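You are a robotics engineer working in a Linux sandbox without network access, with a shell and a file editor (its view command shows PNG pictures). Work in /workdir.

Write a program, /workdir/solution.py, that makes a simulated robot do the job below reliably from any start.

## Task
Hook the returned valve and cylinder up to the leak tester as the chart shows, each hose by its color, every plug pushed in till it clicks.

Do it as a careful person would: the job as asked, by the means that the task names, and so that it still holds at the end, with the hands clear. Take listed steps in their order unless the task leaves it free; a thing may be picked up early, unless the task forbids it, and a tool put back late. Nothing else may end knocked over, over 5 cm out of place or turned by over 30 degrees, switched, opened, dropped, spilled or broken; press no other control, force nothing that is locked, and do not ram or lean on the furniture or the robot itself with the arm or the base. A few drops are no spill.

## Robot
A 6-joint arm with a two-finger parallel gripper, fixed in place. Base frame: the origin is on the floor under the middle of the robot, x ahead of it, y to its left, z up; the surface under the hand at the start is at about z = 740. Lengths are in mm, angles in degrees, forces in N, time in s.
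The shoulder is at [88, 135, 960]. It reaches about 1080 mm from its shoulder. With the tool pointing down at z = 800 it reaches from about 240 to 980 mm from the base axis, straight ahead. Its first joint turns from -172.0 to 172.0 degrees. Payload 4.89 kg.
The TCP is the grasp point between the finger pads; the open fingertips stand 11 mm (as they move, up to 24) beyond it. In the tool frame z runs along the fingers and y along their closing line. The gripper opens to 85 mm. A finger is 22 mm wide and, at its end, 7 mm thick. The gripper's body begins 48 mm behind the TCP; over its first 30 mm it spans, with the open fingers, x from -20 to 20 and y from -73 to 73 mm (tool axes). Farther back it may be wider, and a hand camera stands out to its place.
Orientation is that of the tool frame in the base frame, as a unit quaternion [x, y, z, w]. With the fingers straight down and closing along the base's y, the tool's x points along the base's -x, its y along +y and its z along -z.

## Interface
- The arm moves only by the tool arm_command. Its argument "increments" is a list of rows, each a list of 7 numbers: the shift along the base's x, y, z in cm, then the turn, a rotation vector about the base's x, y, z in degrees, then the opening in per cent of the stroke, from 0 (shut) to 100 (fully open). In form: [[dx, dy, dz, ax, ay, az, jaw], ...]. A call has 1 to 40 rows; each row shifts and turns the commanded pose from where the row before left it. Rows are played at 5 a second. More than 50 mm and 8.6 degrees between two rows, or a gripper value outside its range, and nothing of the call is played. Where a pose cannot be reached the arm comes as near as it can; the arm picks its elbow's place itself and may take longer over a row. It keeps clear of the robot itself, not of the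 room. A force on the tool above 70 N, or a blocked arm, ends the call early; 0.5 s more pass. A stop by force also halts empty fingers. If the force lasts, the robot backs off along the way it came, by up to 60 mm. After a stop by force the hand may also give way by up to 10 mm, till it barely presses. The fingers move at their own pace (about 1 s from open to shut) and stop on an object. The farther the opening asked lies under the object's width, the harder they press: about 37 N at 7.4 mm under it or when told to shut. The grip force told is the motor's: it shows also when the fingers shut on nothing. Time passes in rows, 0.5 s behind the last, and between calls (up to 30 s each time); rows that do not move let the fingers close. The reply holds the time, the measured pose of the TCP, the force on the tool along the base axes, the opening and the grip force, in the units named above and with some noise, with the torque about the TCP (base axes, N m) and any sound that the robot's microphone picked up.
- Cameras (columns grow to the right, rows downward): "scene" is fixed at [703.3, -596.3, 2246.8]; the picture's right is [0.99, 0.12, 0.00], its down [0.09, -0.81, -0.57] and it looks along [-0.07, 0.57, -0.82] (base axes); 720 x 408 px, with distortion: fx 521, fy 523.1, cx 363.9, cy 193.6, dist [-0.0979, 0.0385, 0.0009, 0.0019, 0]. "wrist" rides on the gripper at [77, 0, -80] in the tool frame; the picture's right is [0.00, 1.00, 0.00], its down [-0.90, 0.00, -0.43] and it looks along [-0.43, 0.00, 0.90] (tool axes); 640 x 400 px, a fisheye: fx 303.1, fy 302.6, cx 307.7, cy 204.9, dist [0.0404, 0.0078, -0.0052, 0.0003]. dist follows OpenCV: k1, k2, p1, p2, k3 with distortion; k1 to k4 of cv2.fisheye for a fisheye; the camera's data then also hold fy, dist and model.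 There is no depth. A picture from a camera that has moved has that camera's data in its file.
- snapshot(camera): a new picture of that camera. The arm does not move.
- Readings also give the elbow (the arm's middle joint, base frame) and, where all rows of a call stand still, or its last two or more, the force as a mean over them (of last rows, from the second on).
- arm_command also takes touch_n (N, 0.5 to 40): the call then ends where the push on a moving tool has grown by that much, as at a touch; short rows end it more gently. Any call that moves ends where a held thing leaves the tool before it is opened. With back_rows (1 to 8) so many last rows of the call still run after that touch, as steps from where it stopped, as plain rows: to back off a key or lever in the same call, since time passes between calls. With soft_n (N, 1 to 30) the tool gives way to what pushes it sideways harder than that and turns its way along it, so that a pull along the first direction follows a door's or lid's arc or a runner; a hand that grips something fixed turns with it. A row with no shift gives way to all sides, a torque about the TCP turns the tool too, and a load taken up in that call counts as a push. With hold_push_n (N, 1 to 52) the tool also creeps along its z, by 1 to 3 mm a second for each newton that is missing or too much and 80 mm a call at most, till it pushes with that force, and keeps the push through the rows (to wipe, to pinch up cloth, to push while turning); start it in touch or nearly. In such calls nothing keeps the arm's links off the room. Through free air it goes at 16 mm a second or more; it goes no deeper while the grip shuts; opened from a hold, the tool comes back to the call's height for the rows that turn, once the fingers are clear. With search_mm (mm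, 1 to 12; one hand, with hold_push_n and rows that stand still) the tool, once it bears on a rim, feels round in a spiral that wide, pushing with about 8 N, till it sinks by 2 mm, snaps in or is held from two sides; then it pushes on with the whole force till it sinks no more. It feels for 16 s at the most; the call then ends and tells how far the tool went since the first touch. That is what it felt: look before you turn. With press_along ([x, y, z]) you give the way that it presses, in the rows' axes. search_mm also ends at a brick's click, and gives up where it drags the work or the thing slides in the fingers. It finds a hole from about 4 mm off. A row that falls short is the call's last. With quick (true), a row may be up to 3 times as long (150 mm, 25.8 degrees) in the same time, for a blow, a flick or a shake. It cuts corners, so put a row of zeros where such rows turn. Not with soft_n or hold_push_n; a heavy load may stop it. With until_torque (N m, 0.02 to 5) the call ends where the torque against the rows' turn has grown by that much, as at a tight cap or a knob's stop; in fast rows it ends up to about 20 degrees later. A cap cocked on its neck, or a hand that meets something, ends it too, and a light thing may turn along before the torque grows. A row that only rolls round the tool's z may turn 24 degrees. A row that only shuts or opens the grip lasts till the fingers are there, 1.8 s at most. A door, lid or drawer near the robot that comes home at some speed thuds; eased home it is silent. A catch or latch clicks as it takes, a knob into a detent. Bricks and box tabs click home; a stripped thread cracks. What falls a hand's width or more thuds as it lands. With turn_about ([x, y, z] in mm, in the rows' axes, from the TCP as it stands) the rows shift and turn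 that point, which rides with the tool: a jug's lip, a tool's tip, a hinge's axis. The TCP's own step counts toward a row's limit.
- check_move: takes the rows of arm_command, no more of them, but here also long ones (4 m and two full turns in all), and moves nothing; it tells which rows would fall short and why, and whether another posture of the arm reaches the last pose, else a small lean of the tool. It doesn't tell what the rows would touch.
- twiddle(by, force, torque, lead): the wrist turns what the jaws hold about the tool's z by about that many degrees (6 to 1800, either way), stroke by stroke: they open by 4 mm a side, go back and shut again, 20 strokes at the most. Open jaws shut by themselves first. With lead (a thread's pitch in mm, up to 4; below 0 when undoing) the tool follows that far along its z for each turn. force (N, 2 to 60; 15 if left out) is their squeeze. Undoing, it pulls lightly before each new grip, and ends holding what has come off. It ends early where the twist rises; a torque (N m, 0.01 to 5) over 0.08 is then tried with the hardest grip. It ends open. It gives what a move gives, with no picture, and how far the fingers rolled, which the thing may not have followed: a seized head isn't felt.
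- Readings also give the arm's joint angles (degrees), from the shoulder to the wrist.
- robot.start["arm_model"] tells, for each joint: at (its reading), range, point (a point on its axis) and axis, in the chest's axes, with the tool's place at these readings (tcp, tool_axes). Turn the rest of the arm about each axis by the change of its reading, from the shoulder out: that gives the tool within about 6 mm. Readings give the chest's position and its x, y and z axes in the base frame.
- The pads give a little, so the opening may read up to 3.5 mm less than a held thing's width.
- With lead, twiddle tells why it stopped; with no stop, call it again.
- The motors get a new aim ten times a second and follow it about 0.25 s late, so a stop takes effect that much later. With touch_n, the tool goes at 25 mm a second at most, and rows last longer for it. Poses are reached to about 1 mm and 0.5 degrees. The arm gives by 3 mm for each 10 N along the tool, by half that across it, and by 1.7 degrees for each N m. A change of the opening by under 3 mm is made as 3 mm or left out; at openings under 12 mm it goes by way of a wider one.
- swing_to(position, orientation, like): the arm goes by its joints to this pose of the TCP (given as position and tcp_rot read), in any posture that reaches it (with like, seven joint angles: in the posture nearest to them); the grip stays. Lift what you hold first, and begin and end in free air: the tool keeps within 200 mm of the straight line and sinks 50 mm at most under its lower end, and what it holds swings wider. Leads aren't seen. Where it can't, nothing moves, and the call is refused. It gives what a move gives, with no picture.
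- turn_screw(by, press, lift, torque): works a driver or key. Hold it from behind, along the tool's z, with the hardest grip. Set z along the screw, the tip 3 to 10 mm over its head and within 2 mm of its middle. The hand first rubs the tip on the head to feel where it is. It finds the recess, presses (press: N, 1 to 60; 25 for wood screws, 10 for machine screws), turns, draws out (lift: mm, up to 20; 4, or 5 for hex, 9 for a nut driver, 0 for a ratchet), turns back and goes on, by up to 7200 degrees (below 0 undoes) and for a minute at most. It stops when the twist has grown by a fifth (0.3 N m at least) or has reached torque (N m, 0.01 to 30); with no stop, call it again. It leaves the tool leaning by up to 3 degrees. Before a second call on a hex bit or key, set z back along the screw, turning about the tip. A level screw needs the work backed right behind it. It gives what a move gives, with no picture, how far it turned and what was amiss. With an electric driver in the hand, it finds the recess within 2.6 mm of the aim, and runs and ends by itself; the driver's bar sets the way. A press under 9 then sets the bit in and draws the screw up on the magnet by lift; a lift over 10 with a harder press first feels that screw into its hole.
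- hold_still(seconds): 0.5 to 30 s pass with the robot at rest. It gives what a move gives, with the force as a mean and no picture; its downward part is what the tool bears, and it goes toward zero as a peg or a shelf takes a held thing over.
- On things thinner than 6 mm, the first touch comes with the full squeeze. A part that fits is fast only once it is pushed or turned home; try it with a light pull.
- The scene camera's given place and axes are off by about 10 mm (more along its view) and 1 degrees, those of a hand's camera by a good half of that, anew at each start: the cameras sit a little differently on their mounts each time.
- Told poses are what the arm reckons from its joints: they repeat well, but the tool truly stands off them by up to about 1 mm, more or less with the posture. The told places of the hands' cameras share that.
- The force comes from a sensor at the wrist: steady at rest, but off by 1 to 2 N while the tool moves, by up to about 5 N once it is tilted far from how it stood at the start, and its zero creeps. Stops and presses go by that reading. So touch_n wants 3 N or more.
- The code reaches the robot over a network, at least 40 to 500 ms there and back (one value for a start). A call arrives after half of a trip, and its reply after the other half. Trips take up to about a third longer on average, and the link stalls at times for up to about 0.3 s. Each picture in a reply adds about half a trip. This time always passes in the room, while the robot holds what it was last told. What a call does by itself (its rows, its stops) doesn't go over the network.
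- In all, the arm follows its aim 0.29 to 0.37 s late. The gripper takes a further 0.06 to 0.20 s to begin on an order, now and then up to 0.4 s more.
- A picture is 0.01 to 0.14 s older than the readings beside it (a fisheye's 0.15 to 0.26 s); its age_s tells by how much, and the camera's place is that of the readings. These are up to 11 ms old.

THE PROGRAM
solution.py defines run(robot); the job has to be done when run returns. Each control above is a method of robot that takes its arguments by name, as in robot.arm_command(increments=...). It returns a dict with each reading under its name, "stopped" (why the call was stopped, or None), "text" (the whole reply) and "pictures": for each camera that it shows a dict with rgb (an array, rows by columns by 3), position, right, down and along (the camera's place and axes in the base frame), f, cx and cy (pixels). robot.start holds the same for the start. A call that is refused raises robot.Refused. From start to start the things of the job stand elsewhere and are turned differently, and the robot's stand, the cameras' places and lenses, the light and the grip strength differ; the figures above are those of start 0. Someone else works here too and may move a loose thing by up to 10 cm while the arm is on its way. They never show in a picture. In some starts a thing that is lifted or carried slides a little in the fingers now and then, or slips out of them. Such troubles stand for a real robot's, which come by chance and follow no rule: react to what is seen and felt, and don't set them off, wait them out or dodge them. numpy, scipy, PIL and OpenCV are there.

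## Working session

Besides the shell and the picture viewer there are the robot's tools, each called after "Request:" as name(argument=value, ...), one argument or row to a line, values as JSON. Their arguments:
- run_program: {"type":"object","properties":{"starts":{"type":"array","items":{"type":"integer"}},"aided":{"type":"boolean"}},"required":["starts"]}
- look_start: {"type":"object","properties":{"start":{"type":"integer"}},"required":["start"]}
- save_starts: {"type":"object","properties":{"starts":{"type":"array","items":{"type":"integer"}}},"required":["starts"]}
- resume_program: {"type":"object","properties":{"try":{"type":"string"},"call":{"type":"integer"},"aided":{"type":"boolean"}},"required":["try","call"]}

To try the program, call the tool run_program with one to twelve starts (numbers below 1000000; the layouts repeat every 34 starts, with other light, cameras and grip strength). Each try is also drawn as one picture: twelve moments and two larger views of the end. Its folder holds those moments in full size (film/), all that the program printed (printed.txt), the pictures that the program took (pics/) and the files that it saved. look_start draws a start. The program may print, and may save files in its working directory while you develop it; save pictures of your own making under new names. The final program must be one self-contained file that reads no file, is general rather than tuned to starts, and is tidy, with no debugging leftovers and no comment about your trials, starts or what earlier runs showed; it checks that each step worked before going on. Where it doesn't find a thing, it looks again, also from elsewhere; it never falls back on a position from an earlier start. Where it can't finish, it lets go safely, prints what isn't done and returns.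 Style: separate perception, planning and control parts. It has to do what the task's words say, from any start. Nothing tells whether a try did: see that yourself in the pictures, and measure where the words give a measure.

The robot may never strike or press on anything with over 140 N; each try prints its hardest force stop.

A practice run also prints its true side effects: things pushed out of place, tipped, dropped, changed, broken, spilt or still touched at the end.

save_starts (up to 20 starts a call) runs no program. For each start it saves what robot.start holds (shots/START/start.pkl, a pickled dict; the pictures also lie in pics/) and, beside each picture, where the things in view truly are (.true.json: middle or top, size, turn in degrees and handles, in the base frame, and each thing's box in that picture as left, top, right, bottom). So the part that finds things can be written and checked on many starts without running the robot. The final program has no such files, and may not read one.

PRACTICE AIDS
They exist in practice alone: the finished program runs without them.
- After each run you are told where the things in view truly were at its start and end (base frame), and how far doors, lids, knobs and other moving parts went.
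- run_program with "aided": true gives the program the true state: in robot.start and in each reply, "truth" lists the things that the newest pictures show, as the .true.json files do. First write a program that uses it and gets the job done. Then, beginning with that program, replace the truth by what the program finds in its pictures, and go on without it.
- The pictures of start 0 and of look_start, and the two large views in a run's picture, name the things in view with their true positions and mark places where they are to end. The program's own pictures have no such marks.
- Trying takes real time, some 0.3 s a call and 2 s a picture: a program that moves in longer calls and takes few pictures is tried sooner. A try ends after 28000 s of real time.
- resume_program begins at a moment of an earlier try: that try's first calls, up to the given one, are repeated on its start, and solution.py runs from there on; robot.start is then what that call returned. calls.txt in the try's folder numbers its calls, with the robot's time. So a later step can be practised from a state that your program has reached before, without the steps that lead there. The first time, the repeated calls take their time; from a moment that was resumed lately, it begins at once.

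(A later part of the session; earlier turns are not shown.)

```bash
cd /workdir; cat src/80_job.py
```

```text
# ======================================================================================
# Control: the job
# ======================================================================================

# Places of the camera for an overview, in the station frame; the first two are always used.
OVERVIEWS = ((-215, 150), (-215, -150), (-350, -130), (-350, 130), (-190, 0), (-190, 380), (-190, -380))
OVERVIEW_HEIGHT = 400.0
TRAVEL_HEIGHT = 130.0
CARRY_HEIGHT = 95.0
LIFT_HEIGHT = 340.0     # takes a whole hose off the bench, so that it can be laid out afresh
MOST_DRAG = 11.0        # N, on a carried hose
STIFFNESS = 3.5         # N/mm, of the arm with a plug in a port
MOST_PUSH = 34.0
TEST_PULL = 6.0
MOST_ERRANDS = 40


class HookUp:
    """Takes the plugs to their ports one by one, checking each step."""

    def __init__(self, arm, station):
        self.arm, self.station = arm, station
        self.plugged = set()
        self.record = Record()
        self.overview, self.sightings = Scene(), []
        self.hold = None

    @property
    def room(self):
        return Room(self.station, self.arm.reach, self.plugged)

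    @property
    def open_ports(self):
        ports = {colour: [port for port in pair if port not in self.plugged] for colour, pair in CHART.items()}
        return {colour: names for colour, names in ports.items() if names}

    def travel(self, goal, rest=3, height=CARRY_HEIGHT):
        """Travel to a pose; with a plug or hose in the fingers, low and minding its drag."""
        arm = self.arm
        if self.hold:
            return arm.move(*self.room.route(arm.aim, goal, 17.0, height),
                            step=15.0, turn=6.0, rest=rest, touch_n=MOST_DRAG)
        return arm.move(*self.room.route(arm.aim, goal, arm.opening, TRAVEL_HEIGHT), rest=rest)

    def go(self, goal, **options):
        if not self.travel(goal, **options):
            raise Setback("the hand was held up on its way")

    # ---- Looking ----------------------------------------------------------------------

    def look_at(self, target, x, y, height):
        """A view of a point from the given place in the station frame, or None if there is no room."""
        station = self.station
        lean = np.degrees(np.arctan2(station.to_local(target)[0] - x, height)) - 16.0
        for extra in (0, 40, 80):
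            turned = Pose(np.zeros(3), station.heading, float(np.clip(lean, -28, 25)))
            pose = turned.shifted(station.to_base([x, y, height + extra]) - turned.axes @ self.arm.seat.offset)
            pose = self.arm.reach.nearest(pose)
            if self.room.admits(pose, self.arm.opening, 12.0):
                return self.arm.look() if self.travel(pose) else None
        return None

    def survey(self):
        """Look over the bench until the loose plugs are found, or the other end of a hose that is begun."""
        station, wanted = self.station, self.open_ports
        first = work_order(wanted, self.record)[0]
        self.overview, self.sightings, guesses = Scene(), [], []
        for x, y in OVERVIEWS:
            view = self.look_at(station.to_base([x + 105.0, y, 0.0]), x, y, OVERVIEW_HEIGHT)
            if view is None:
                continue
            self.overview.views.append(view)
            guesses += guess_loose_plugs(view, station, wanted, self.plugged)
            if len(self.overview.views) > 1:
                self.sightings = self.overview.plugs(guesses, station.origin[2])
                sure = [s.plug.colour for s in self.sightings if s.likeness > SURE]
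                found = [colour for colour, ports in wanted.items() if sure.count(colour) >= len(ports)]
                if len(found) == len(wanted) or first in found and len(wanted[first]) == 1:
                    return

    def inspect(self, plug):
        """Three close views of a plug and its surroundings, and the plug as they show it, if they do."""
        target = plug.point(-35.0)
        x, y, _ = self.station.to_local(target)
        places = ((min(x - 50, -130), y - 75), (min(x + 60, -60), y), (min(x - 50, -130), y + 75))
        scene = Scene(filter(None, (self.look_at(target, *place, 250.0) for place in places)))
        grid = plane_grid(plug.centre, *np.eye(3)[:2], 40, 40, 2.0)
        guesses = [guess for view in scene.views for guess in find_plugs(view, plug.colour, grid)
                   if not is_plugged(guess[0], view, self.station, self.plugged)]
        found = [s for s in scene.plugs(guesses + [(plug, 1.0)], self.station.origin[2]) if s.likeness > 0.6]
        best = min(found, key=lambda s: np.linalg.norm(s.plug.centre - plug.centre) - 60 * s.likeness, default=None)
        return scene, best and best.plug

    def check_hold(self):
        """Measure how the plug sits between the fingers."""
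        arm = self.arm
        if not 15.0 < arm.width < 19.5:
            raise Setback(f"the plug has slipped; the fingers are {arm.width:.1f} mm apart")
        plug, colours = fit_held_plug(arm.look(), self.hold.plug(arm.position, arm.axes))
        if colours < 0.4:
            raise Setback("no plug is seen between the fingers")
        self.hold = Hold.of(plug, arm.position, arm.axes)

    def verify(self):
        """Look at the ports and strike off those whose plug is out."""
        station = self.station
        for y in (260.0, 60.0, -60.0, -250.0):
            ports = [port for port in self.plugged if abs(PORT_Y[port] - y) <= 60]
            view = ports and self.look_at(station.to_base([-20.0, y, 0.0]), -140.0, y, 220.0)
            if not view:
                continue
            empty = find_ports(view, station, 5)
            for port in ports:
                latched = latched_plug(station, port)
                plug, likeness = fit_plug([view], latched, IN_PORT)
                if port in empty or likeness[0] < 0.3 or station.to_local(plug.centre)[0] < -LATCHED_GAP - 2.2:
                    print(f"The plug at {port} is not home.")
                    self.plugged.remove(port)

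    # ---- Picking up and laying down ---------------------------------------------------

    def pick(self, scene, plug, port, grasp):
        """Look once more from just above the plug, then grip its sleeve and lift it."""
        arm, bench = self.arm, self.station.origin[2]
        arm.set_opening(grasp.opening)
        self.go(grasp.above(50.0))
        plug, likeness = fit_plug(scene.views + [arm.look()], plug, ANYWHERE)
        if likeness[-1] < 0.5:
            raise Setback("the plug has moved")
        if plug.centre[2] < bench + SLEEVE_RADIUS + 1.5 and abs(plug.pitch) < 4:
            plug = replace(plug, centre=np.append(plug.centre[:2], bench + SLEEVE_RADIUS), pitch=0.0)
        grasp, earlier = plan_grasp(self.room, scene, plug, port), grasp
        if grasp is None:
            raise Setback("there is no room for the fingers at the plug")
        arm.set_opening(grasp.opening)
        if earlier.pose.steps_to(grasp.pose, 10, 20) > 1:
            self.go(grasp.above(50.0))
        self.grip(grasp, plug, 15.0, 19.5)
        if not arm.move(grasp.above(40.0), step=5.0, touch_n=MOST_DRAG):
            raise Setback("the plug is caught")

    def tug(self, scene, plugs):
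        """Take a plug that cannot be gripped by its hose, and draw it free.  `plugs` are guesses at it."""
        arm = self.arm
        plan = next(filter(None, (plan_tug(self.room, scene, plug) for plug in plugs)), None)
        if plan is None:
            raise Setback("there is no room for the fingers at the plug or its hose")
        grasp, trailing = plan
        arm.set_opening(grasp.opening)
        self.go(grasp.above(50.0), rest=0)
        self.grip(grasp, trailing, 2.0, 10.0)
        drawn = (grasp.above(8.0).shifted(-length * trailing.axes[:, 0]) for length in (70, 45, 20))
        goal = next((pose for pose in drawn if self.room.admits(pose, 17.0, 4.0)), grasp.above(8.0))
        if not arm.move(goal, step=5.0, touch_n=7.0):
            self.hold = None
            raise Setback("the hose does not come along")

    def grip(self, grasp, plug, thinnest, thickest):
        arm = self.arm
        arm.settle(grasp.above(35.0))
        if not arm.move(grasp.pose, step=4.0, rest=2, touch_n=5.0):
            short = arm.position[2] - grasp.pose.position[2]
            arm.move(arm.aim.shifted(1.2 * UP), rest=1)
            if short > 2.0:
                raise Setback(f"a finger met something {short:.0f} mm early")
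        hold = Hold.of(plug, arm.position, arm.axes)
        arm.set_opening(0.0)
        arm.move(rest=2)
        if not thinnest < arm.width < thickest:
            raise Setback(f"the fingers shut to {arm.width:.1f} mm")
        self.hold = replace(hold, centre=hold.centre * [1, 0, 1])

    def lay_down(self, errand):
        """Lay the held plug on the bench, at the errand's spot or near it.  A loose hose is drawn
        out from under the others, lifted whole and laid out afresh."""
        arm = self.arm
        avoid = [plug.centre for plug in (errand.plug, *self.record.failed_plugs)]
        pose = plan_lay_down(self.room, self.hold, self.overview, errand.spot, avoid)
        if pose:
            over, loose = pose.shifted(30.0 * UP), len(self.open_ports[errand.plug.colour]) == 2
            if loose and not errand.draped:
                way = (over.position - arm.aim.position) * [1, 1, 0]
                drawn = arm.aim.shifted(unit(way) * min(np.linalg.norm(way), 120.0))
                if self.room.admits(drawn, 17.0, 8.0):
                    self.go(drawn, rest=0, height=0.0)
            self.go(over, rest=0, height=LIFT_HEIGHT if loose else CARRY_HEIGHT)
        self.set_down()

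    def set_down(self):
        """Lower what is held until it nearly lies on the bench, and let go."""
        arm = self.arm
        height = self.station.to_local(self.hold.plug(arm.aim.position, arm.aim.axes).centre)[2] - SLEEVE_RADIUS - 1.0
        lowered = (arm.aim.shifted(-share * height * UP) for share in (1.0, 0.7, 0.4))
        arm.move(next((pose for pose in lowered if self.room.clearance(pose, RELEASE_OPENING) > 3.0), arm.aim),
                 step=4.0, rest=1, touch_n=5.0)
        self.let_go(next((opening for opening in (52.0, 38.0) if self.room.clearance(arm.aim, opening) > 5.0), RELEASE_OPENING))

    def let_go(self, opening=RELEASE_OPENING):
        """Open the fingers and draw them back."""
        arm = self.arm
        arm.set_opening(arm.opening or max(opening, round(arm.width) + 6.0))
        self.hold = None
        exits = (arm.aim.shifted(25.0 * (UP - arm.aim.axes[:, 2])), arm.aim.shifted(45.0 * UP))
        arm.move(max(exits, key=lambda pose: min(self.room.clearance(pose, arm.opening), 8.0)), step=10.0, rest=1)

    # ---- Plugging in ------------------------------------------------------------------

    def port_pose(self, port, depth):
        pose = insertion_pose(self.room, self.hold, port, depth)
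        if pose is None:
            raise Setback("the plug sits askew in the fingers")
        return pose

    def depth(self, port):
        """How far the held nipple is in the port, if it has not slid in the fingers."""
        tip = self.hold.plug(self.arm.position, self.arm.axes).point(NIPPLE_END)
        return (tip - self.station.port(port)) @ self.station.axes[:, 0]

    def plug_in(self, port):
        arm, axes = self.arm, self.station.axes
        self.go(self.port_pose(port, -50.0))
        for aside in ((0, 0), (0, 0), (0, -2), (0, 2), (2, 0), (-2, 0)):
            self.check_hold()
            near = self.port_pose(port, -6.0).shifted(axes[:, 1:] @ aside)
            if not (arm.move(self.port_pose(port, -30.0), near, step=5.0, touch_n=MOST_DRAG) and arm.settle(near)):
                raise Setback(f"the hand was held up before {port}")
            rest_force, heard = arm.force, len(arm.sounds)
            entered = self.enter(port, rest_force) or self.clicked(heard)
            if entered and self.push_home(port, rest_force, heard) or not self.withdraw(rest_force):
                self.plugged.add(port)
                return self.let_go()
        raise Setback(f"the plug does not go into {port}")

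    def clicked(self, since):
        return "snap" in self.arm.sounds[since:]

    def withdraw(self, rest_force):
        """Draw back from a port.  False if the plug turns out to be fast in it."""
        arm, ahead = self.arm, self.station.axes[:, 0]
        start = arm.aim
        self.advance(-self.push(rest_force) / STIFFNESS, rest_force)
        arm.move(arm.aim.shifted(-45.0 * ahead), step=3.0, rest=3, touch_n=15.0)
        if (start.position - arm.position) @ ahead > 8.0:
            return True
        self.advance(-self.push(rest_force) / STIFFNESS, rest_force)
        return False

    def push(self, rest_force):
        """How hard the hand pushes towards the port."""
        return (rest_force - self.arm.force) @ self.station.axes[:, 0]

    def advance(self, distance, rest_force):
        """Move into the port, yielding to what pushes sideways.  Returns the push."""
        arm, axes = self.arm, self.station.axes
        sideways = (arm.force - rest_force) @ axes[:, 1:]
        sideways = np.clip(0.4 * sideways * (np.abs(sideways) > 0.8) / STIFFNESS, -0.8, 0.8)
        arm.move(arm.aim.shifted(axes @ [distance, *sideways]), step=2.0, rest=3)
        return self.push(rest_force)

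    def enter(self, port, rest_force):
        """Feed the nipple into the port's mouth.  False if it bears on the rim instead."""
        push = self.advance(7.0, rest_force)
        for _ in range(10):
            if self.depth(port) > 4.0 + max(push - 7.0, 0.0) / 2:
                return True
            if push > 9.5:
                break
            push = self.advance(np.clip((10.5 - push) / STIFFNESS, 0.7, 2.0), rest_force)
        return False

    def push_home(self, port, rest_force, heard):
        """Push until the plug clicks, then try it with a light pull.  True if it is fast."""
        push = self.push(rest_force)
        for _ in range(12):
            if self.clicked(heard) or push > MOST_PUSH:
                break
            push = self.advance(2.0, rest_force)
        deepest, wanted = self.depth(port), TEST_PULL if self.clicked(heard) else 1.5 * TEST_PULL
        for _ in range(8):
            push = self.advance(-np.clip((push + wanted) / STIFFNESS, 1.0, 4.0), rest_force)
            if push < -wanted or self.depth(port) < deepest - 3.0:
                break
        fast = push < -wanted and self.depth(port) > deepest - 3.0
        self.advance(-push / STIFFNESS, rest_force)
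        return fast

    # ---- The whole job ----------------------------------------------------------------

    def do_errand(self, errand):
        scene, plug = self.inspect(errand.plug)
        if plug is None and not self.record.setbacks_in_a_row[errand.plug.colour]:
            raise Setback("no plug is where it was seen")
        grasp = plug and plan_grasp(self.room, scene, plug, errand.port)
        if grasp is None or self.record.failures(errand.plug) % 2:
            self.tug(scene, filter(None, (plug, errand.plug)))
        else:
            self.pick(scene, plug, errand.port, grasp)
            if errand.port and insertion_pose(self.room, self.hold, errand.port, 0.0):
                return self.plug_in(errand.port)
        self.lay_down(errand)

    def recover(self, errand):
        """After a setback, leave the hand empty and clear."""
        arm = self.arm
        if not self.hold or arm.width < 3.0:
            return self.let_go()
        try:
            if arm.stopped:
                return self.set_down()
            self.lay_down(errand)
        except Setback:
            self.set_down()

    def step(self):
        """Do the next errand.  False if there is none."""
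        self.survey()
        errand = next_errand(self.room, self.overview, self.sightings, self.open_ports, self.record)
        if errand is None:
            return False
        try:
            self.do_errand(errand)
            self.record.note_success(errand)
        except Setback as setback:
            print(f"Setback with the {errand.plug.colour} hose: {setback}.")
            self.record.note_setback(errand.plug)
            self.recover(errand)
        return True

    def work(self):
        for _ in range(MOST_ERRANDS):
            self.arm.sounds.clear()
            busy = self.step()
            if not self.open_ports or "pop" in self.arm.sounds:
                self.verify()
            if not busy or not self.open_ports:
                break
        self.travel(Pose(self.station.to_base([-220.0, 0.0, 280.0]), self.station.heading))


def run(robot):
    arm = Arm(robot)
    station = locate_station(arm, robot.start["pictures"])
    if station is None:
        print("Not done: the tester, valve and cylinder were not found; no hose is connected.")
        return
    job = HookUp(arm, station)
    arm.set_opening(34.0)
    job.work()
    for colour, ports in job.open_ports.items():
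        print(f"Not done: the {colour} hose is not in {' and '.join(ports)}.")
    if not job.open_ports:
        print("All four hoses are connected.")
```

```bash
cd /workdir; cat src/50_grasps.py
```

```text
# ======================================================================================
# Planning: grasps
# ======================================================================================

BEST_LEAN = 30.0
GRIP_SETBACK = 2.5      # of the fingers' middle behind the sleeve's, to keep them off the port
RELEASE_OPENING = 26.0
INDIRECT = 6.0          # the cost of a grasp that needs a second one
WORST_CLUTTER = 6.0
MOST_SLANT = 325.0      # roll times opening; beyond it the higher finger squeezes the plug out


@dataclass(frozen=True)
class Hold:
    """A plug's middle and axis in the tool frame."""
    colour: str
    centre: np.ndarray
    axis: np.ndarray

    @staticmethod
    def of(plug, position, axes):
        """The shut fingers centre the plug and turn it into line."""
        return Hold(plug.colour, (plug.centre - position) @ axes * [1, 0, 1], unit(plug.axes[:, 0] @ axes * [1, 0, 1]))

    @property
    def backwards(self):
        return self.axis[0] > 0

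    @property
    def level_lean(self):
        """The tool's lean at which the plug lies level."""
        return float(np.degrees(np.arctan(self.axis[2] / -self.axis[0])))

    def plug(self, position, axes):
        axis = axes @ self.axis
        return Plug(self.colour, position + axes @ self.centre, heading_of(axis), np.degrees(np.arcsin(axis[2])))

    def pose(self, along, point, heading, lean):
        """The tool pose that brings the plug's point `along` its axis to `point`."""
        turned = Pose(np.zeros(3), heading, lean)
        return turned.shifted(point - turned.axes @ (self.centre + along * self.axis))


@dataclass(frozen=True)
class Grasp:
    pose: Pose
    opening: float
    cost: float
    direct: bool = False    # whether the plug can go into its port without being gripped anew

    def above(self, height):
        up = Rotation.from_euler("ZX", [self.pose.heading, self.pose.roll], degrees=True).apply(UP)
        return self.pose.shifted(height * up)

    def fits(self, room):
        return all(room.admits(self.above(height), self.opening, 3.0) for height in (0, 25, 50))


def pinch_pose(point, floor, heading, lean, roll, opening):
    """The tool pose with `point` between the pads and the fingers' lowest corner at `floor`."""
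    turned = Pose(np.zeros(3), heading, lean, roll)
    rise = turned.axes[2]
    corner = FINGER_END * rise[2] - FINGER_HALF_WIDTH * abs(rise[0]) - (opening / 2 + FINGER_THICKNESS) * abs(rise[1])
    depth = (point[2] - floor + corner) / rise[2]
    return turned.shifted(point - depth * turned.axes[:, 2])


def spreads(scene, point, heading, radius, body, gaps):
    """Ways to straddle a plug or a hose at a point, each as its cost, the opening and the shift to
    the left.  The cost grows with what is in the fingers' way, other than the spheres of its `body`."""
    across = np.arange(-32, 33)
    grid = plane_grid(point - 2.0 * direction(heading), direction(heading + 90), direction(heading), 32, 12, 1.0)[::2]
    points = grid + np.multiply.outer(np.array([3.0, 9.0, 15.0, 23.0, 31.0, 39.0]) - radius, UP)[:, None, None]
    lengths = 2.0 * (scene.filled(points) * (1.0 - scene.explained(points, *body))).max(axis=0).sum(axis=0)
    lengths = np.clip(lengths - 1.5, 0.0, 10.0)
    options = []
    for left, right in product(gaps, gaps):
        beyond = np.maximum(across - left, -across - right) - radius - FINGER_THICKNESS
        clutter = (lengths * np.interp(beyond, [-3.5, -1.0, 4.5], [1.5, 0.5, 0.0])).max()
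        options.append((clutter + (2 * max(gaps) - left - right) / 6, 2 * radius + left + right, (left - right) / 2))
    return options


def insertion_pose(room, hold, port, depth):
    """The pose with the held nipple `depth` into a port, as level as the room at the port allows."""
    station = room.station
    heading = room.reach.unwound(station.heading, station.origin)

    def pose(inward, lean):
        return hold.pose(NIPPLE_END, station.port(port) + inward * station.axes[:, 0], heading, lean)

    if hold.backwards:
        return None
    for lean in hold.level_lean + np.array([0.0, 2.0, -2.0, 4.0, -4.0]):
        if 5 < lean < 42 and room.admits(pose(NIPPLE_END - LATCHED_GAP - 3.0, lean), RELEASE_OPENING, 3.0):
            return pose(depth, lean)
    return None


def plan_grasp(room, scene, plug, port):
    """The best grasp on a plug's sleeve, if possible one that lets it be plugged in at `port`."""
    point = plug.point(-GRIP_SETBACK)
    floor = max(point[2] - SLEEVE_RADIUS, room.station.origin[2]) + 1.0
    stances = [(abs(lean - BEST_LEAN) / 10, lean, 0, True) for lean in (30, 22, 14) if port]
    stances += [(INDIRECT + abs(lean - 15) / 10 + turn / 90, lean, turn, False) for lean in (0, 15, 30) for turn in (0, 180)]
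    alongs = np.arange(-54.0, 12.0, 1.5)
    radii = np.select([alongs <= front for _, front, *_ in PLUG_PARTS[::-1]], [part[2] for part in PLUG_PARTS[::-1]])
    ways = spreads(scene, point, plug.heading, SLEEVE_RADIUS, (plug.point(alongs), radii), (2.5, 5.0, 8.5))
    options = [(spread_cost + cost + abs(roll) / 6, opening, aside, lean, turn, roll, direct)
               for spread_cost, opening, aside in ways if spread_cost < WORST_CLUTTER
               for cost, lean, turn, direct in stances
               for roll in (0, 8, -8, 13, -13) if abs(roll) * opening < MOST_SLANT]
    for cost, opening, aside, lean, turn, roll, direct in sorted(options):
        lean += plug.pitch * np.cos(np.radians(turn))
        pose = pinch_pose(point, floor, room.reach.unwound(plug.heading + turn, point), lean, roll, opening)
        grasp = Grasp(pose.shifted(aside * plug.axes[:, 1]), opening, cost, direct)
        if (-30 < lean < 42 and grasp.fits(room)
                and (not direct or insertion_pose(room, Hold.of(plug, pose.position, pose.axes), port, 0.0))):
            return grasp
    return None


def plan_tug(room, scene, plug):
    """A grasp on the hose of a plug that cannot be gripped, and the plug as it would trail from there."""
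    bench, options = room.station.origin[2], []
    hose = scene.trace_hose(plug, bench, 280.0)
    for k in range(2, len(hose) - 4, 2):
        if scene.filled(hose[k - 2:k + 3], [plug.colour]).min() < 0.4:
            continue
        heading, length = heading_of(hose[k - 2] - hose[k + 2]), 35.0 + 5.0 * k
        body = ndimage.zoom(np.vstack([plug.point(np.array([-25.0, -30.0])), hose])[max(k - 4, 0):k + 9], (3, 1), order=1)
        ways = spreads(scene, hose[k], heading, HOSE_RADIUS, (body, HOSE_RADIUS + 1.5), (5.0, 10.0))
        for (cost, opening, aside), lean, turn in product(ways, (10, 30), (0, 180)):
            if cost < 2 * WORST_CLUTTER:
                options.append((1.5 * cost + length / 30 + lean / 20 + turn / 60, k, length, opening, aside, heading, turn, lean))
    for cost, k, length, opening, aside, heading, turn, lean in sorted(options):
        floor = max(hose[k, 2] - 12.0, bench) + 0.7
        pose = pinch_pose(hose[k], floor, room.reach.unwound(heading + turn, hose[k]), lean, 0.0, opening)
        grasp = Grasp(pose.shifted(aside * direction(heading + 90)), opening, cost)
        if grasp.fits(room):
            centre = np.append((hose[k] + length * direction(heading))[:2], floor + SLEEVE_RADIUS - 0.7)
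            return grasp, Plug(plug.colour, centre, heading)
    return None


def plan_lay_down(room, hold, scene, wish, avoid, distance):
    """A pose that lays the held plug on a free spot, about as `wish` lies, and at least
    `distance` from the places to `avoid`."""
    station, options = room.station, []
    anchors = [station.port(port) for port in CHART[hold.colour] if port in room.plugged]
    others = [colour for colour in HUES if colour != hold.colour]
    for x, y, turn in product(range(-175, 101, 25), range(-180, 181, 30), (0, 35, -35) if anchors else (0,)):
        spot, heading = wish.centre + station.axes @ [x, y, 0], wish.heading + turn
        if not -410 < station.to_local(spot)[0] < -85:
            continue
        grid = plane_grid(spot - 10 * direction(heading), direction(heading), direction(heading + 90), 44, 32, 4.0)
        points = grid + np.multiply.outer([-5.0, 10.0, 25.0, 40.0], UP)[:, None, None]
        busy = (scene.filled(points, others) + 0.15 * scene.filled(points)).max(axis=0).sum()
        nearness = max([0.0] + [distance - np.linalg.norm(spot - place) for place in avoid])
        options.append((busy / 2 + nearness / 2 + np.hypot(1.5 * x, y) / 30 + abs(turn) / 25, heading, tuple(spot)))
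    free_length = HOSE_LENGTH - np.linalg.norm(hold.centre)
    for _, heading, spot in sorted(options):
        pose = hold.pose(0.0, np.array(spot), room.reach.unwound(heading + 180 * hold.backwards, spot),
                         np.clip(hold.level_lean, -25, 35))
        if (room.admits(pose, RELEASE_OPENING, 15.0)
                and all(np.linalg.norm(pose.position - anchor) < free_length for anchor in anchors)):
            return pose
    return None
```

```bash
cd /workdir; cat src/30_plugs.py src/35_held.py
```

```text
# ======================================================================================
# Perception: plugs
# ======================================================================================

# The coloured parts of a plug along its axis: from, to, radius, whether it is brass.
PLUG_PARTS = ((-11.0, 11.0, SLEEVE_RADIUS, False), (-17.5, -11.0, 7.0, True),
              (-25.0, -17.5, 4.75, True), (-55.0, -25.0, HOSE_RADIUS, False))
RIM = np.array([direction(angle)[[2, 0, 1]] for angle in range(0, 360, 15)])

# How far a fit may move a plug: along, across, up (mm), heading and pitch (degrees).
ON_BENCH = np.array([20.0, 20.0, 1.0, 30.0, 3.0])
ANYWHERE = np.array([20.0, 20.0, 8.0, 30.0, 10.0])
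IN_PORT = np.array([5.0, 0.5, 0.5, 1.0, 1.0])
SURE = 0.62             # the likeness from which a sighting is taken for a plug


def part_distances(view, plug, pixels):
    """Signed distances in pixels from the outline of each part of a plug."""
    rim = RIM @ plug.axes.T
    corners = view.project(np.array([plug.point(np.array([back, front]))[:, None] + radius * rim
                                     for back, front, radius, _ in PLUG_PARTS]))
    distances = []
    for points in corners.reshape(len(PLUG_PARTS), -1, 2):
        hull = points[cv2.convexHull(points.astype(np.float32), returnPoints=False)[:, 0]]
        normals = unit((np.roll(hull, -1, axis=0) - hull)[:, ::-1] * [1, -1])
        distances.append((normals @ pixels.T - (normals * hull).sum(axis=1)[:, None]).max(axis=0))
    return np.array(distances)


class PlugPatch:
    """The pixels of a view round a plug, to be compared with drawings of that plug."""

    def __init__(self, view, plug, margin, blur):
        self.view = view
        scale = view.focal[0] / np.linalg.norm(plug.centre - view.position)
        self.blur = np.hypot(blur * scale, 0.8)
        size = np.array(view.picture["rgb"].shape[1::-1])
        middle, half = view.project(plug.centre), (32 + margin) * scale * 1.3
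        low, high = (np.clip(middle + side * half, 0, size - 1).astype(int) for side in (-1, 1))
        pixels = np.mgrid[low[0]:high[0] + 1:max(int(self.blur), 1),
                          low[1]:high[1] + 1:max(int(self.blur), 1)].reshape(2, -1).T
        self.pixels = pixels[part_distances(view, plug, pixels)[:3].min(axis=0) < margin * scale]
        cols, rows = (self.pixels - low).T
        tint = {colour: cv2.GaussianBlur(image[low[1]:high[1] + 1, low[0]:high[0] + 1], (0, 0),
                                         blur * scale + 0.3)[rows, cols]
                for colour, image in view.tints.items()}
        self.seen = np.array([tint[plug.colour], tint["yellow"]])
        self.weight = 1.0 - ramp(sum(tint[c] for c in tint if c not in (plug.colour, "yellow")), 0.1, 0.5)

    def draw(self, plug):
        """How much of the hose's colour and of brass each pixel would have."""
        covers = ramp(part_distances(self.view, plug, self.pixels), 1.4 * self.blur, -1.4 * self.blur)
        if plug.colour == "yellow":
            return np.tile(covers.max(axis=0), (2, 1))
        eye = (self.view.position - plug.centre) @ plug.axes[:, 0]
        drawing = np.zeros_like(self.seen)
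        for k in np.argsort([-abs(np.clip(eye, back, front) - eye) for back, front, *_ in PLUG_PARTS]):
            drawing = drawing * (1.0 - covers[k])
            drawing[int(PLUG_PARTS[k][3])] += covers[k]
        return drawing

    def errors(self, plug):
        return ((self.draw(plug) - self.seen) * self.weight).ravel()

    def likeness(self, plug):
        """From 0 to 1, how well the drawing and the picture overlap."""
        drawing = self.draw(plug)
        return np.minimum(drawing, self.seen).sum() / max(np.maximum(drawing, self.seen).sum(), 1.0)


def fit_plug(views, guess, freedom):
    """The plug near `guess` that suits the views best, and its likeness in each of them."""
    def moved(v):
        v = v * freedom
        return Plug(guess.colour, guess.centre + guess.axes @ v[:3], guess.heading + v[3], guess.pitch + v[4])

    solution = np.zeros(5)
    for margin, blur in ((9.0, 2.0), (4.0, 0.7), (3.0, 0.0)):
        patches = [PlugPatch(view, moved(solution), margin, blur) for view in views]
        solution = least_squares(lambda v: np.concatenate([p.errors(moved(v)) for p in patches] + [v]),
                                 solution, max_nfev=15, ftol=1e-3, x_scale=1 / freedom).x
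    plug = moved(solution)
    return plug, [patch.likeness(plug) for patch in patches]


def find_plugs(view, colour, grid):
    """The plugs of a colour that a view shows about a level grid of 2 mm, with their likeness."""
    own, brass = view.tints[colour], view.tints["yellow"]
    centres = grid[cv2.GaussianBlur(view.sample(own, grid), (0, 0), 2.0) > 0.6][:4000]
    if not len(centres):
        return []
    headings = np.arange(-180, 180, 12)
    turns = Rotation.from_euler("z", headings, degrees=True).as_matrix()

    def mean(image, alongs, acrosses):
        offsets = np.array(list(product(alongs, acrosses, [0.0]))) @ turns.transpose(0, 2, 1)
        values = view.sample(image, centres[:, None] + offsets.reshape(-1, 3))
        return values.reshape(len(centres), len(headings), -1).mean(axis=2)

    score = (mean(own, (-8, 0, 8), (-6, 0, 6)) + 0.6 * mean(brass, (-14, -18, -22), (-3, 3))
             + 0.3 * mean(own, (-29, -34), (0,)) - 0.6 * mean(own, (15, 20), (-5, 0, 5))
             - 0.3 * mean(own, (-23, -29), (-9, 9)))
    found = []
    while len(found) < 5 and score.max() > 1.2:
        k, turn = np.unravel_index(np.argmax(score), score.shape)
        plug, likeness = fit_plug([view], Plug(colour, centres[k], float(headings[turn])), ON_BENCH)
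        found.append((plug, likeness[0]))
        score[np.linalg.norm(centres - centres[k], axis=1) < 13.0] = 0.0
    return found


@dataclass(frozen=True)
class Sighting:
    plug: Plug
    likeness: float


class Scene:
    """Views of the same things from different places."""

    def __init__(self, views=()):
        self.views = list(views)

    def _in_all(self, points, measure):
        """The least of a measure over the views that show each point; 0 where none does."""
        flat = np.reshape(points, (-1, 3))
        least = np.full(len(flat), np.inf)
        for view in self.views:
            least = np.where(view.shows_freely(flat), np.minimum(least, measure(view, flat)), least)
        return np.nan_to_num(least, posinf=0.0).reshape(np.shape(points)[:-1])

    def filled(self, points, colours=tuple(HUES)):
        """How surely hoses or plugs of these colours are at the points."""
        return self._in_all(points, lambda view, flat: np.max(
            [view.sample(view.tints[colour], flat) for colour in colours], axis=0))

    def explained(self, points, centres, radii):
        """Whether the points would seem filled by these spheres alone."""
        def covered(view, flat):
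            sizes = radii * view.focal[0] / np.linalg.norm(centres - view.position, axis=1)
            return (cdist(view.project(flat), view.project(centres)) < sizes + 2.0).any(axis=1)

        return self._in_all(points, covered)

    def confirm(self, plug):
        """Fit a plug to all views that show it.  Its likeness is the mean of the best two, and less
        if the hose's colour runs on where the bare nipple should be."""
        views = [view for view in self.views if view.shows_freely(plug.point(np.array([-20.0, 8.0]))).all()]
        if not views:
            return Sighting(plug, 0.0)
        plug, likenesses = fit_plug(views, plug, ANYWHERE if len(views) > 1 else ON_BENCH)
        nipple = plug.centre + np.array(list(product((16, 20, 24, 28), (-5, 0, 5), (-3,)))) @ plug.axes.T
        doubt = 0.08 * (len(views) == 1) + 0.35 * self.filled(nipple, [plug.colour]).mean()
        return Sighting(plug, float(np.mean(sorted(likenesses)[-2:]) - doubt))

    def plugs(self, guesses, bench):
        """The best sighting of each plug among some guesses, best first."""
        kept, tried = [], []
        for guess, _ in sorted(guesses, key=lambda pair: -pair[1]):
            if not any(guess.coincides(other, 5.0) for other in tried):
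                tried.append(guess)
                kept.append(self.confirm(guess))
        kept = sorted((s for s in kept if s.likeness > 0.5 and s.plug.centre[2] > bench), key=lambda s: -s.likeness)
        return [s for k, s in enumerate(kept) if not any(s.plug.coincides(other.plug, 14.0) for other in kept[:k])]

    def far_end(self, plug, bench, back=0.0):
        """A stand-in for the other plug of a hose, `back` before where that is last seen, or None."""
        hose = self.trace_hose(plug, bench, HOSE_LENGTH + 100.0)
        k = max(len(hose) - 8 - int(back / 5), 24)
        if k >= len(hose):
            return None
        heading = heading_of(hose[k] - hose[k - 4])
        return Plug(plug.colour, hose[k] + 30.0 * direction(heading), heading)

    def on_hose(self, plug, bench):
        """A roughly placed plug, shifted so that its tail lies on its hose."""
        tail = plug.point(np.arange(-45.0, -29.0, 3.0))
        shifts = np.array([aside * plug.axes[:, 1] + (bench + height - plug.centre[2]) * UP
                           for aside in range(-12, 13, 2) for height in range(3, 56, 4)])
        fits = self.filled(tail + shifts[:, None], [plug.colour]).mean(axis=1)
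        return replace(plug, centre=plug.centre + shifts[np.argmax(fits - 0.004 * np.linalg.norm(shifts, axis=1))])

    def trace_hose(self, plug, bench, length=350.0):
        """Points 5 mm apart on a plug's hose, as far as it can be followed."""
        point, heading, points = plug.point(-30.0), plug.heading + 180.0, []
        bends = np.array(list(product(range(-42, 43, 6), (-15, 0, 15))))
        while 5.0 * len(points) < length:
            ways = np.array([direction(heading + turn, pitch) for turn, pitch in bends])
            ahead = point + ways[:, None] * np.arange(3.0, 19.0, 3.0)[:, None]
            ahead[..., 2] = np.maximum(ahead[..., 2], bench + HOSE_RADIUS)
            fits = (0.6 * self.filled(ahead, [plug.colour]) + 0.4 * self.filled(ahead)).mean(axis=1)
            best = np.argmax(fits - 0.003 * np.abs(bends[:, 0]) - 0.002 * bends[:, 1])
            if fits[best] < 0.25:
                break
            point, heading = (ahead[best, 0] + 2 * ahead[best, 1]) / 3, heading + bends[best, 0]
            points.append(point)
        return np.array(points).reshape(-1, 3)


def latched_plug(station, port):
    colour = next(colour for colour, ports in CHART.items() if port in ports)
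    return Plug(colour, station.port(port) - LATCHED_GAP * station.axes[:, 0], station.heading)


def guess_loose_plugs(view, station, colours, plugged):
    """Plugs that a view seems to show on the bench in front of the devices, with their likeness."""
    grid = plane_grid(station.to_base([-266.0, 0.0, SLEEVE_RADIUS]), *station.axes.T[:2], 294, 600, 2.0)
    guesses = [guess for colour in colours for guess in find_plugs(view, colour, grid) if guess[1] > 0.45]
    return [guess for guess in guesses if not is_plugged(guess[0], view, station, plugged)]


def is_plugged(plug, view, station, plugged):
    """Whether what seems a loose plug in a view is one of those in the ports."""
    sight = unit(plug.centre - view.position)
    return any(other.colour == plug.colour and np.linalg.norm(np.cross(other.centre - view.position, sight)) < 9.0
               for other in (latched_plug(station, port) for port in plugged))


# ======================================================================================
# Perception: the plug between the fingers
# ======================================================================================

def arc(along, radius, first, last):
    """Points on a ring round a plug's axis, between two angles from its top and on both sides."""
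    angles = np.radians(np.linspace(first, last, 7)) * [[1], [-1]]
    return np.stack([np.full(14, along), radius * np.sin(angles).ravel(), radius * np.cos(angles).ravel()], axis=1)


# What the hand's camera sees of a held plug: edges (the sleeve's front rim counts most), and
# points that have the hose's colour or brass, or that lie just beyond the sleeve.
HELD_EDGES = np.concatenate([arc(11, 8.5, 0, 60)] * 3 + [
    arc(-11, 8.5, 0, 60), arc(-11, 7, 0, 70), arc(-11, 7, 5, 65), arc(-16.5, 7, 0, 80), arc(-16.5, 7, 85, 140),
    arc(-16.5, 7, 10, 130), arc(-19, 4.75, 0, 70), arc(-25, 4.75, 0, 130)])
HELD_SLEEVE = np.concatenate([arc(8, 8.0, 0, 50), arc(-6, 8.5, 0, 40)])
HELD_BRASS = np.concatenate([arc(-13, 7, 0, 50), arc(-17.5, 5.5, 70, 130)])
HELD_BEYOND = arc(12, 10.0, 0, 50)


def fit_held_plug(view, expected):
    """Where a gripped plug has slid or tipped to, and how much of it has the right colours."""
    image = np.sqrt(cv2.GaussianBlur(view.picture["rgb"].astype(np.float32), (0, 0), 0.7) + 10)
    slopes = [cv2.Sobel(image, cv2.CV_32F, *order, scale=1 / 8) for order in ((1, 0), (0, 1))]
    tangents = np.cross([0.01, 0, 0], HELD_EDGES)
    steps = np.subtract(*view.project(expected.centre + np.array([HELD_EDGES + tangents, HELD_EDGES]) @ expected.axes.T))
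    normals = unit(steps)[:, ::-1] * [1, -1]
    own, brass = view.tints[expected.colour], view.tints["yellow"]
    crossing = 0.7 * sum(tint for colour, tint in view.tints.items() if colour not in (expected.colour, "yellow"))
    best = np.zeros(4)
    for spans in (((10, 2), (1, 1), (7, 0.5), (21, 1.5)), ((1.5, 0.5), (0.75, 0.25), (0.6, 0.2), (2, 0.5))):
        trials = best + np.array(list(product(*(np.arange(-span, span + 0.01, step) for span, step in spans))))
        turns = expected.axes @ Rotation.from_euler("y", -trials[:, 3], degrees=True).as_matrix()
        centres = expected.centre + trials[:, :3] @ expected.axes.T

        def sample(picture, points):
            return view.sample(picture, centres[:, None] + points @ turns.transpose(0, 2, 1))

        edges = np.linalg.norm(sum(sample(slope, HELD_EDGES) * normals[:, [k]] for k, slope in enumerate(slopes)), axis=2)
        sleeve, collar, beyond = (sample(*pair).mean(axis=1) for pair in (
            (own + crossing, HELD_SLEEVE), (brass + crossing, HELD_BRASS), (own, HELD_BEYOND)))
        oddness = np.log1p(np.sum((trials / [1, 1, 1, 2]) ** 2, axis=1) + (trials[:, 0] / 2) ** 4)
        k = np.argmax((edges / (edges + 0.4)).mean(axis=1) + 0.15 * (sleeve + collar - beyond) - 0.02 * oddness)
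        best, centre, colours = trials[k], centres[k], (sleeve[k] + collar[k]) / 2
    return replace(expected, centre=centre, pitch=expected.pitch + best[3]), colours
```

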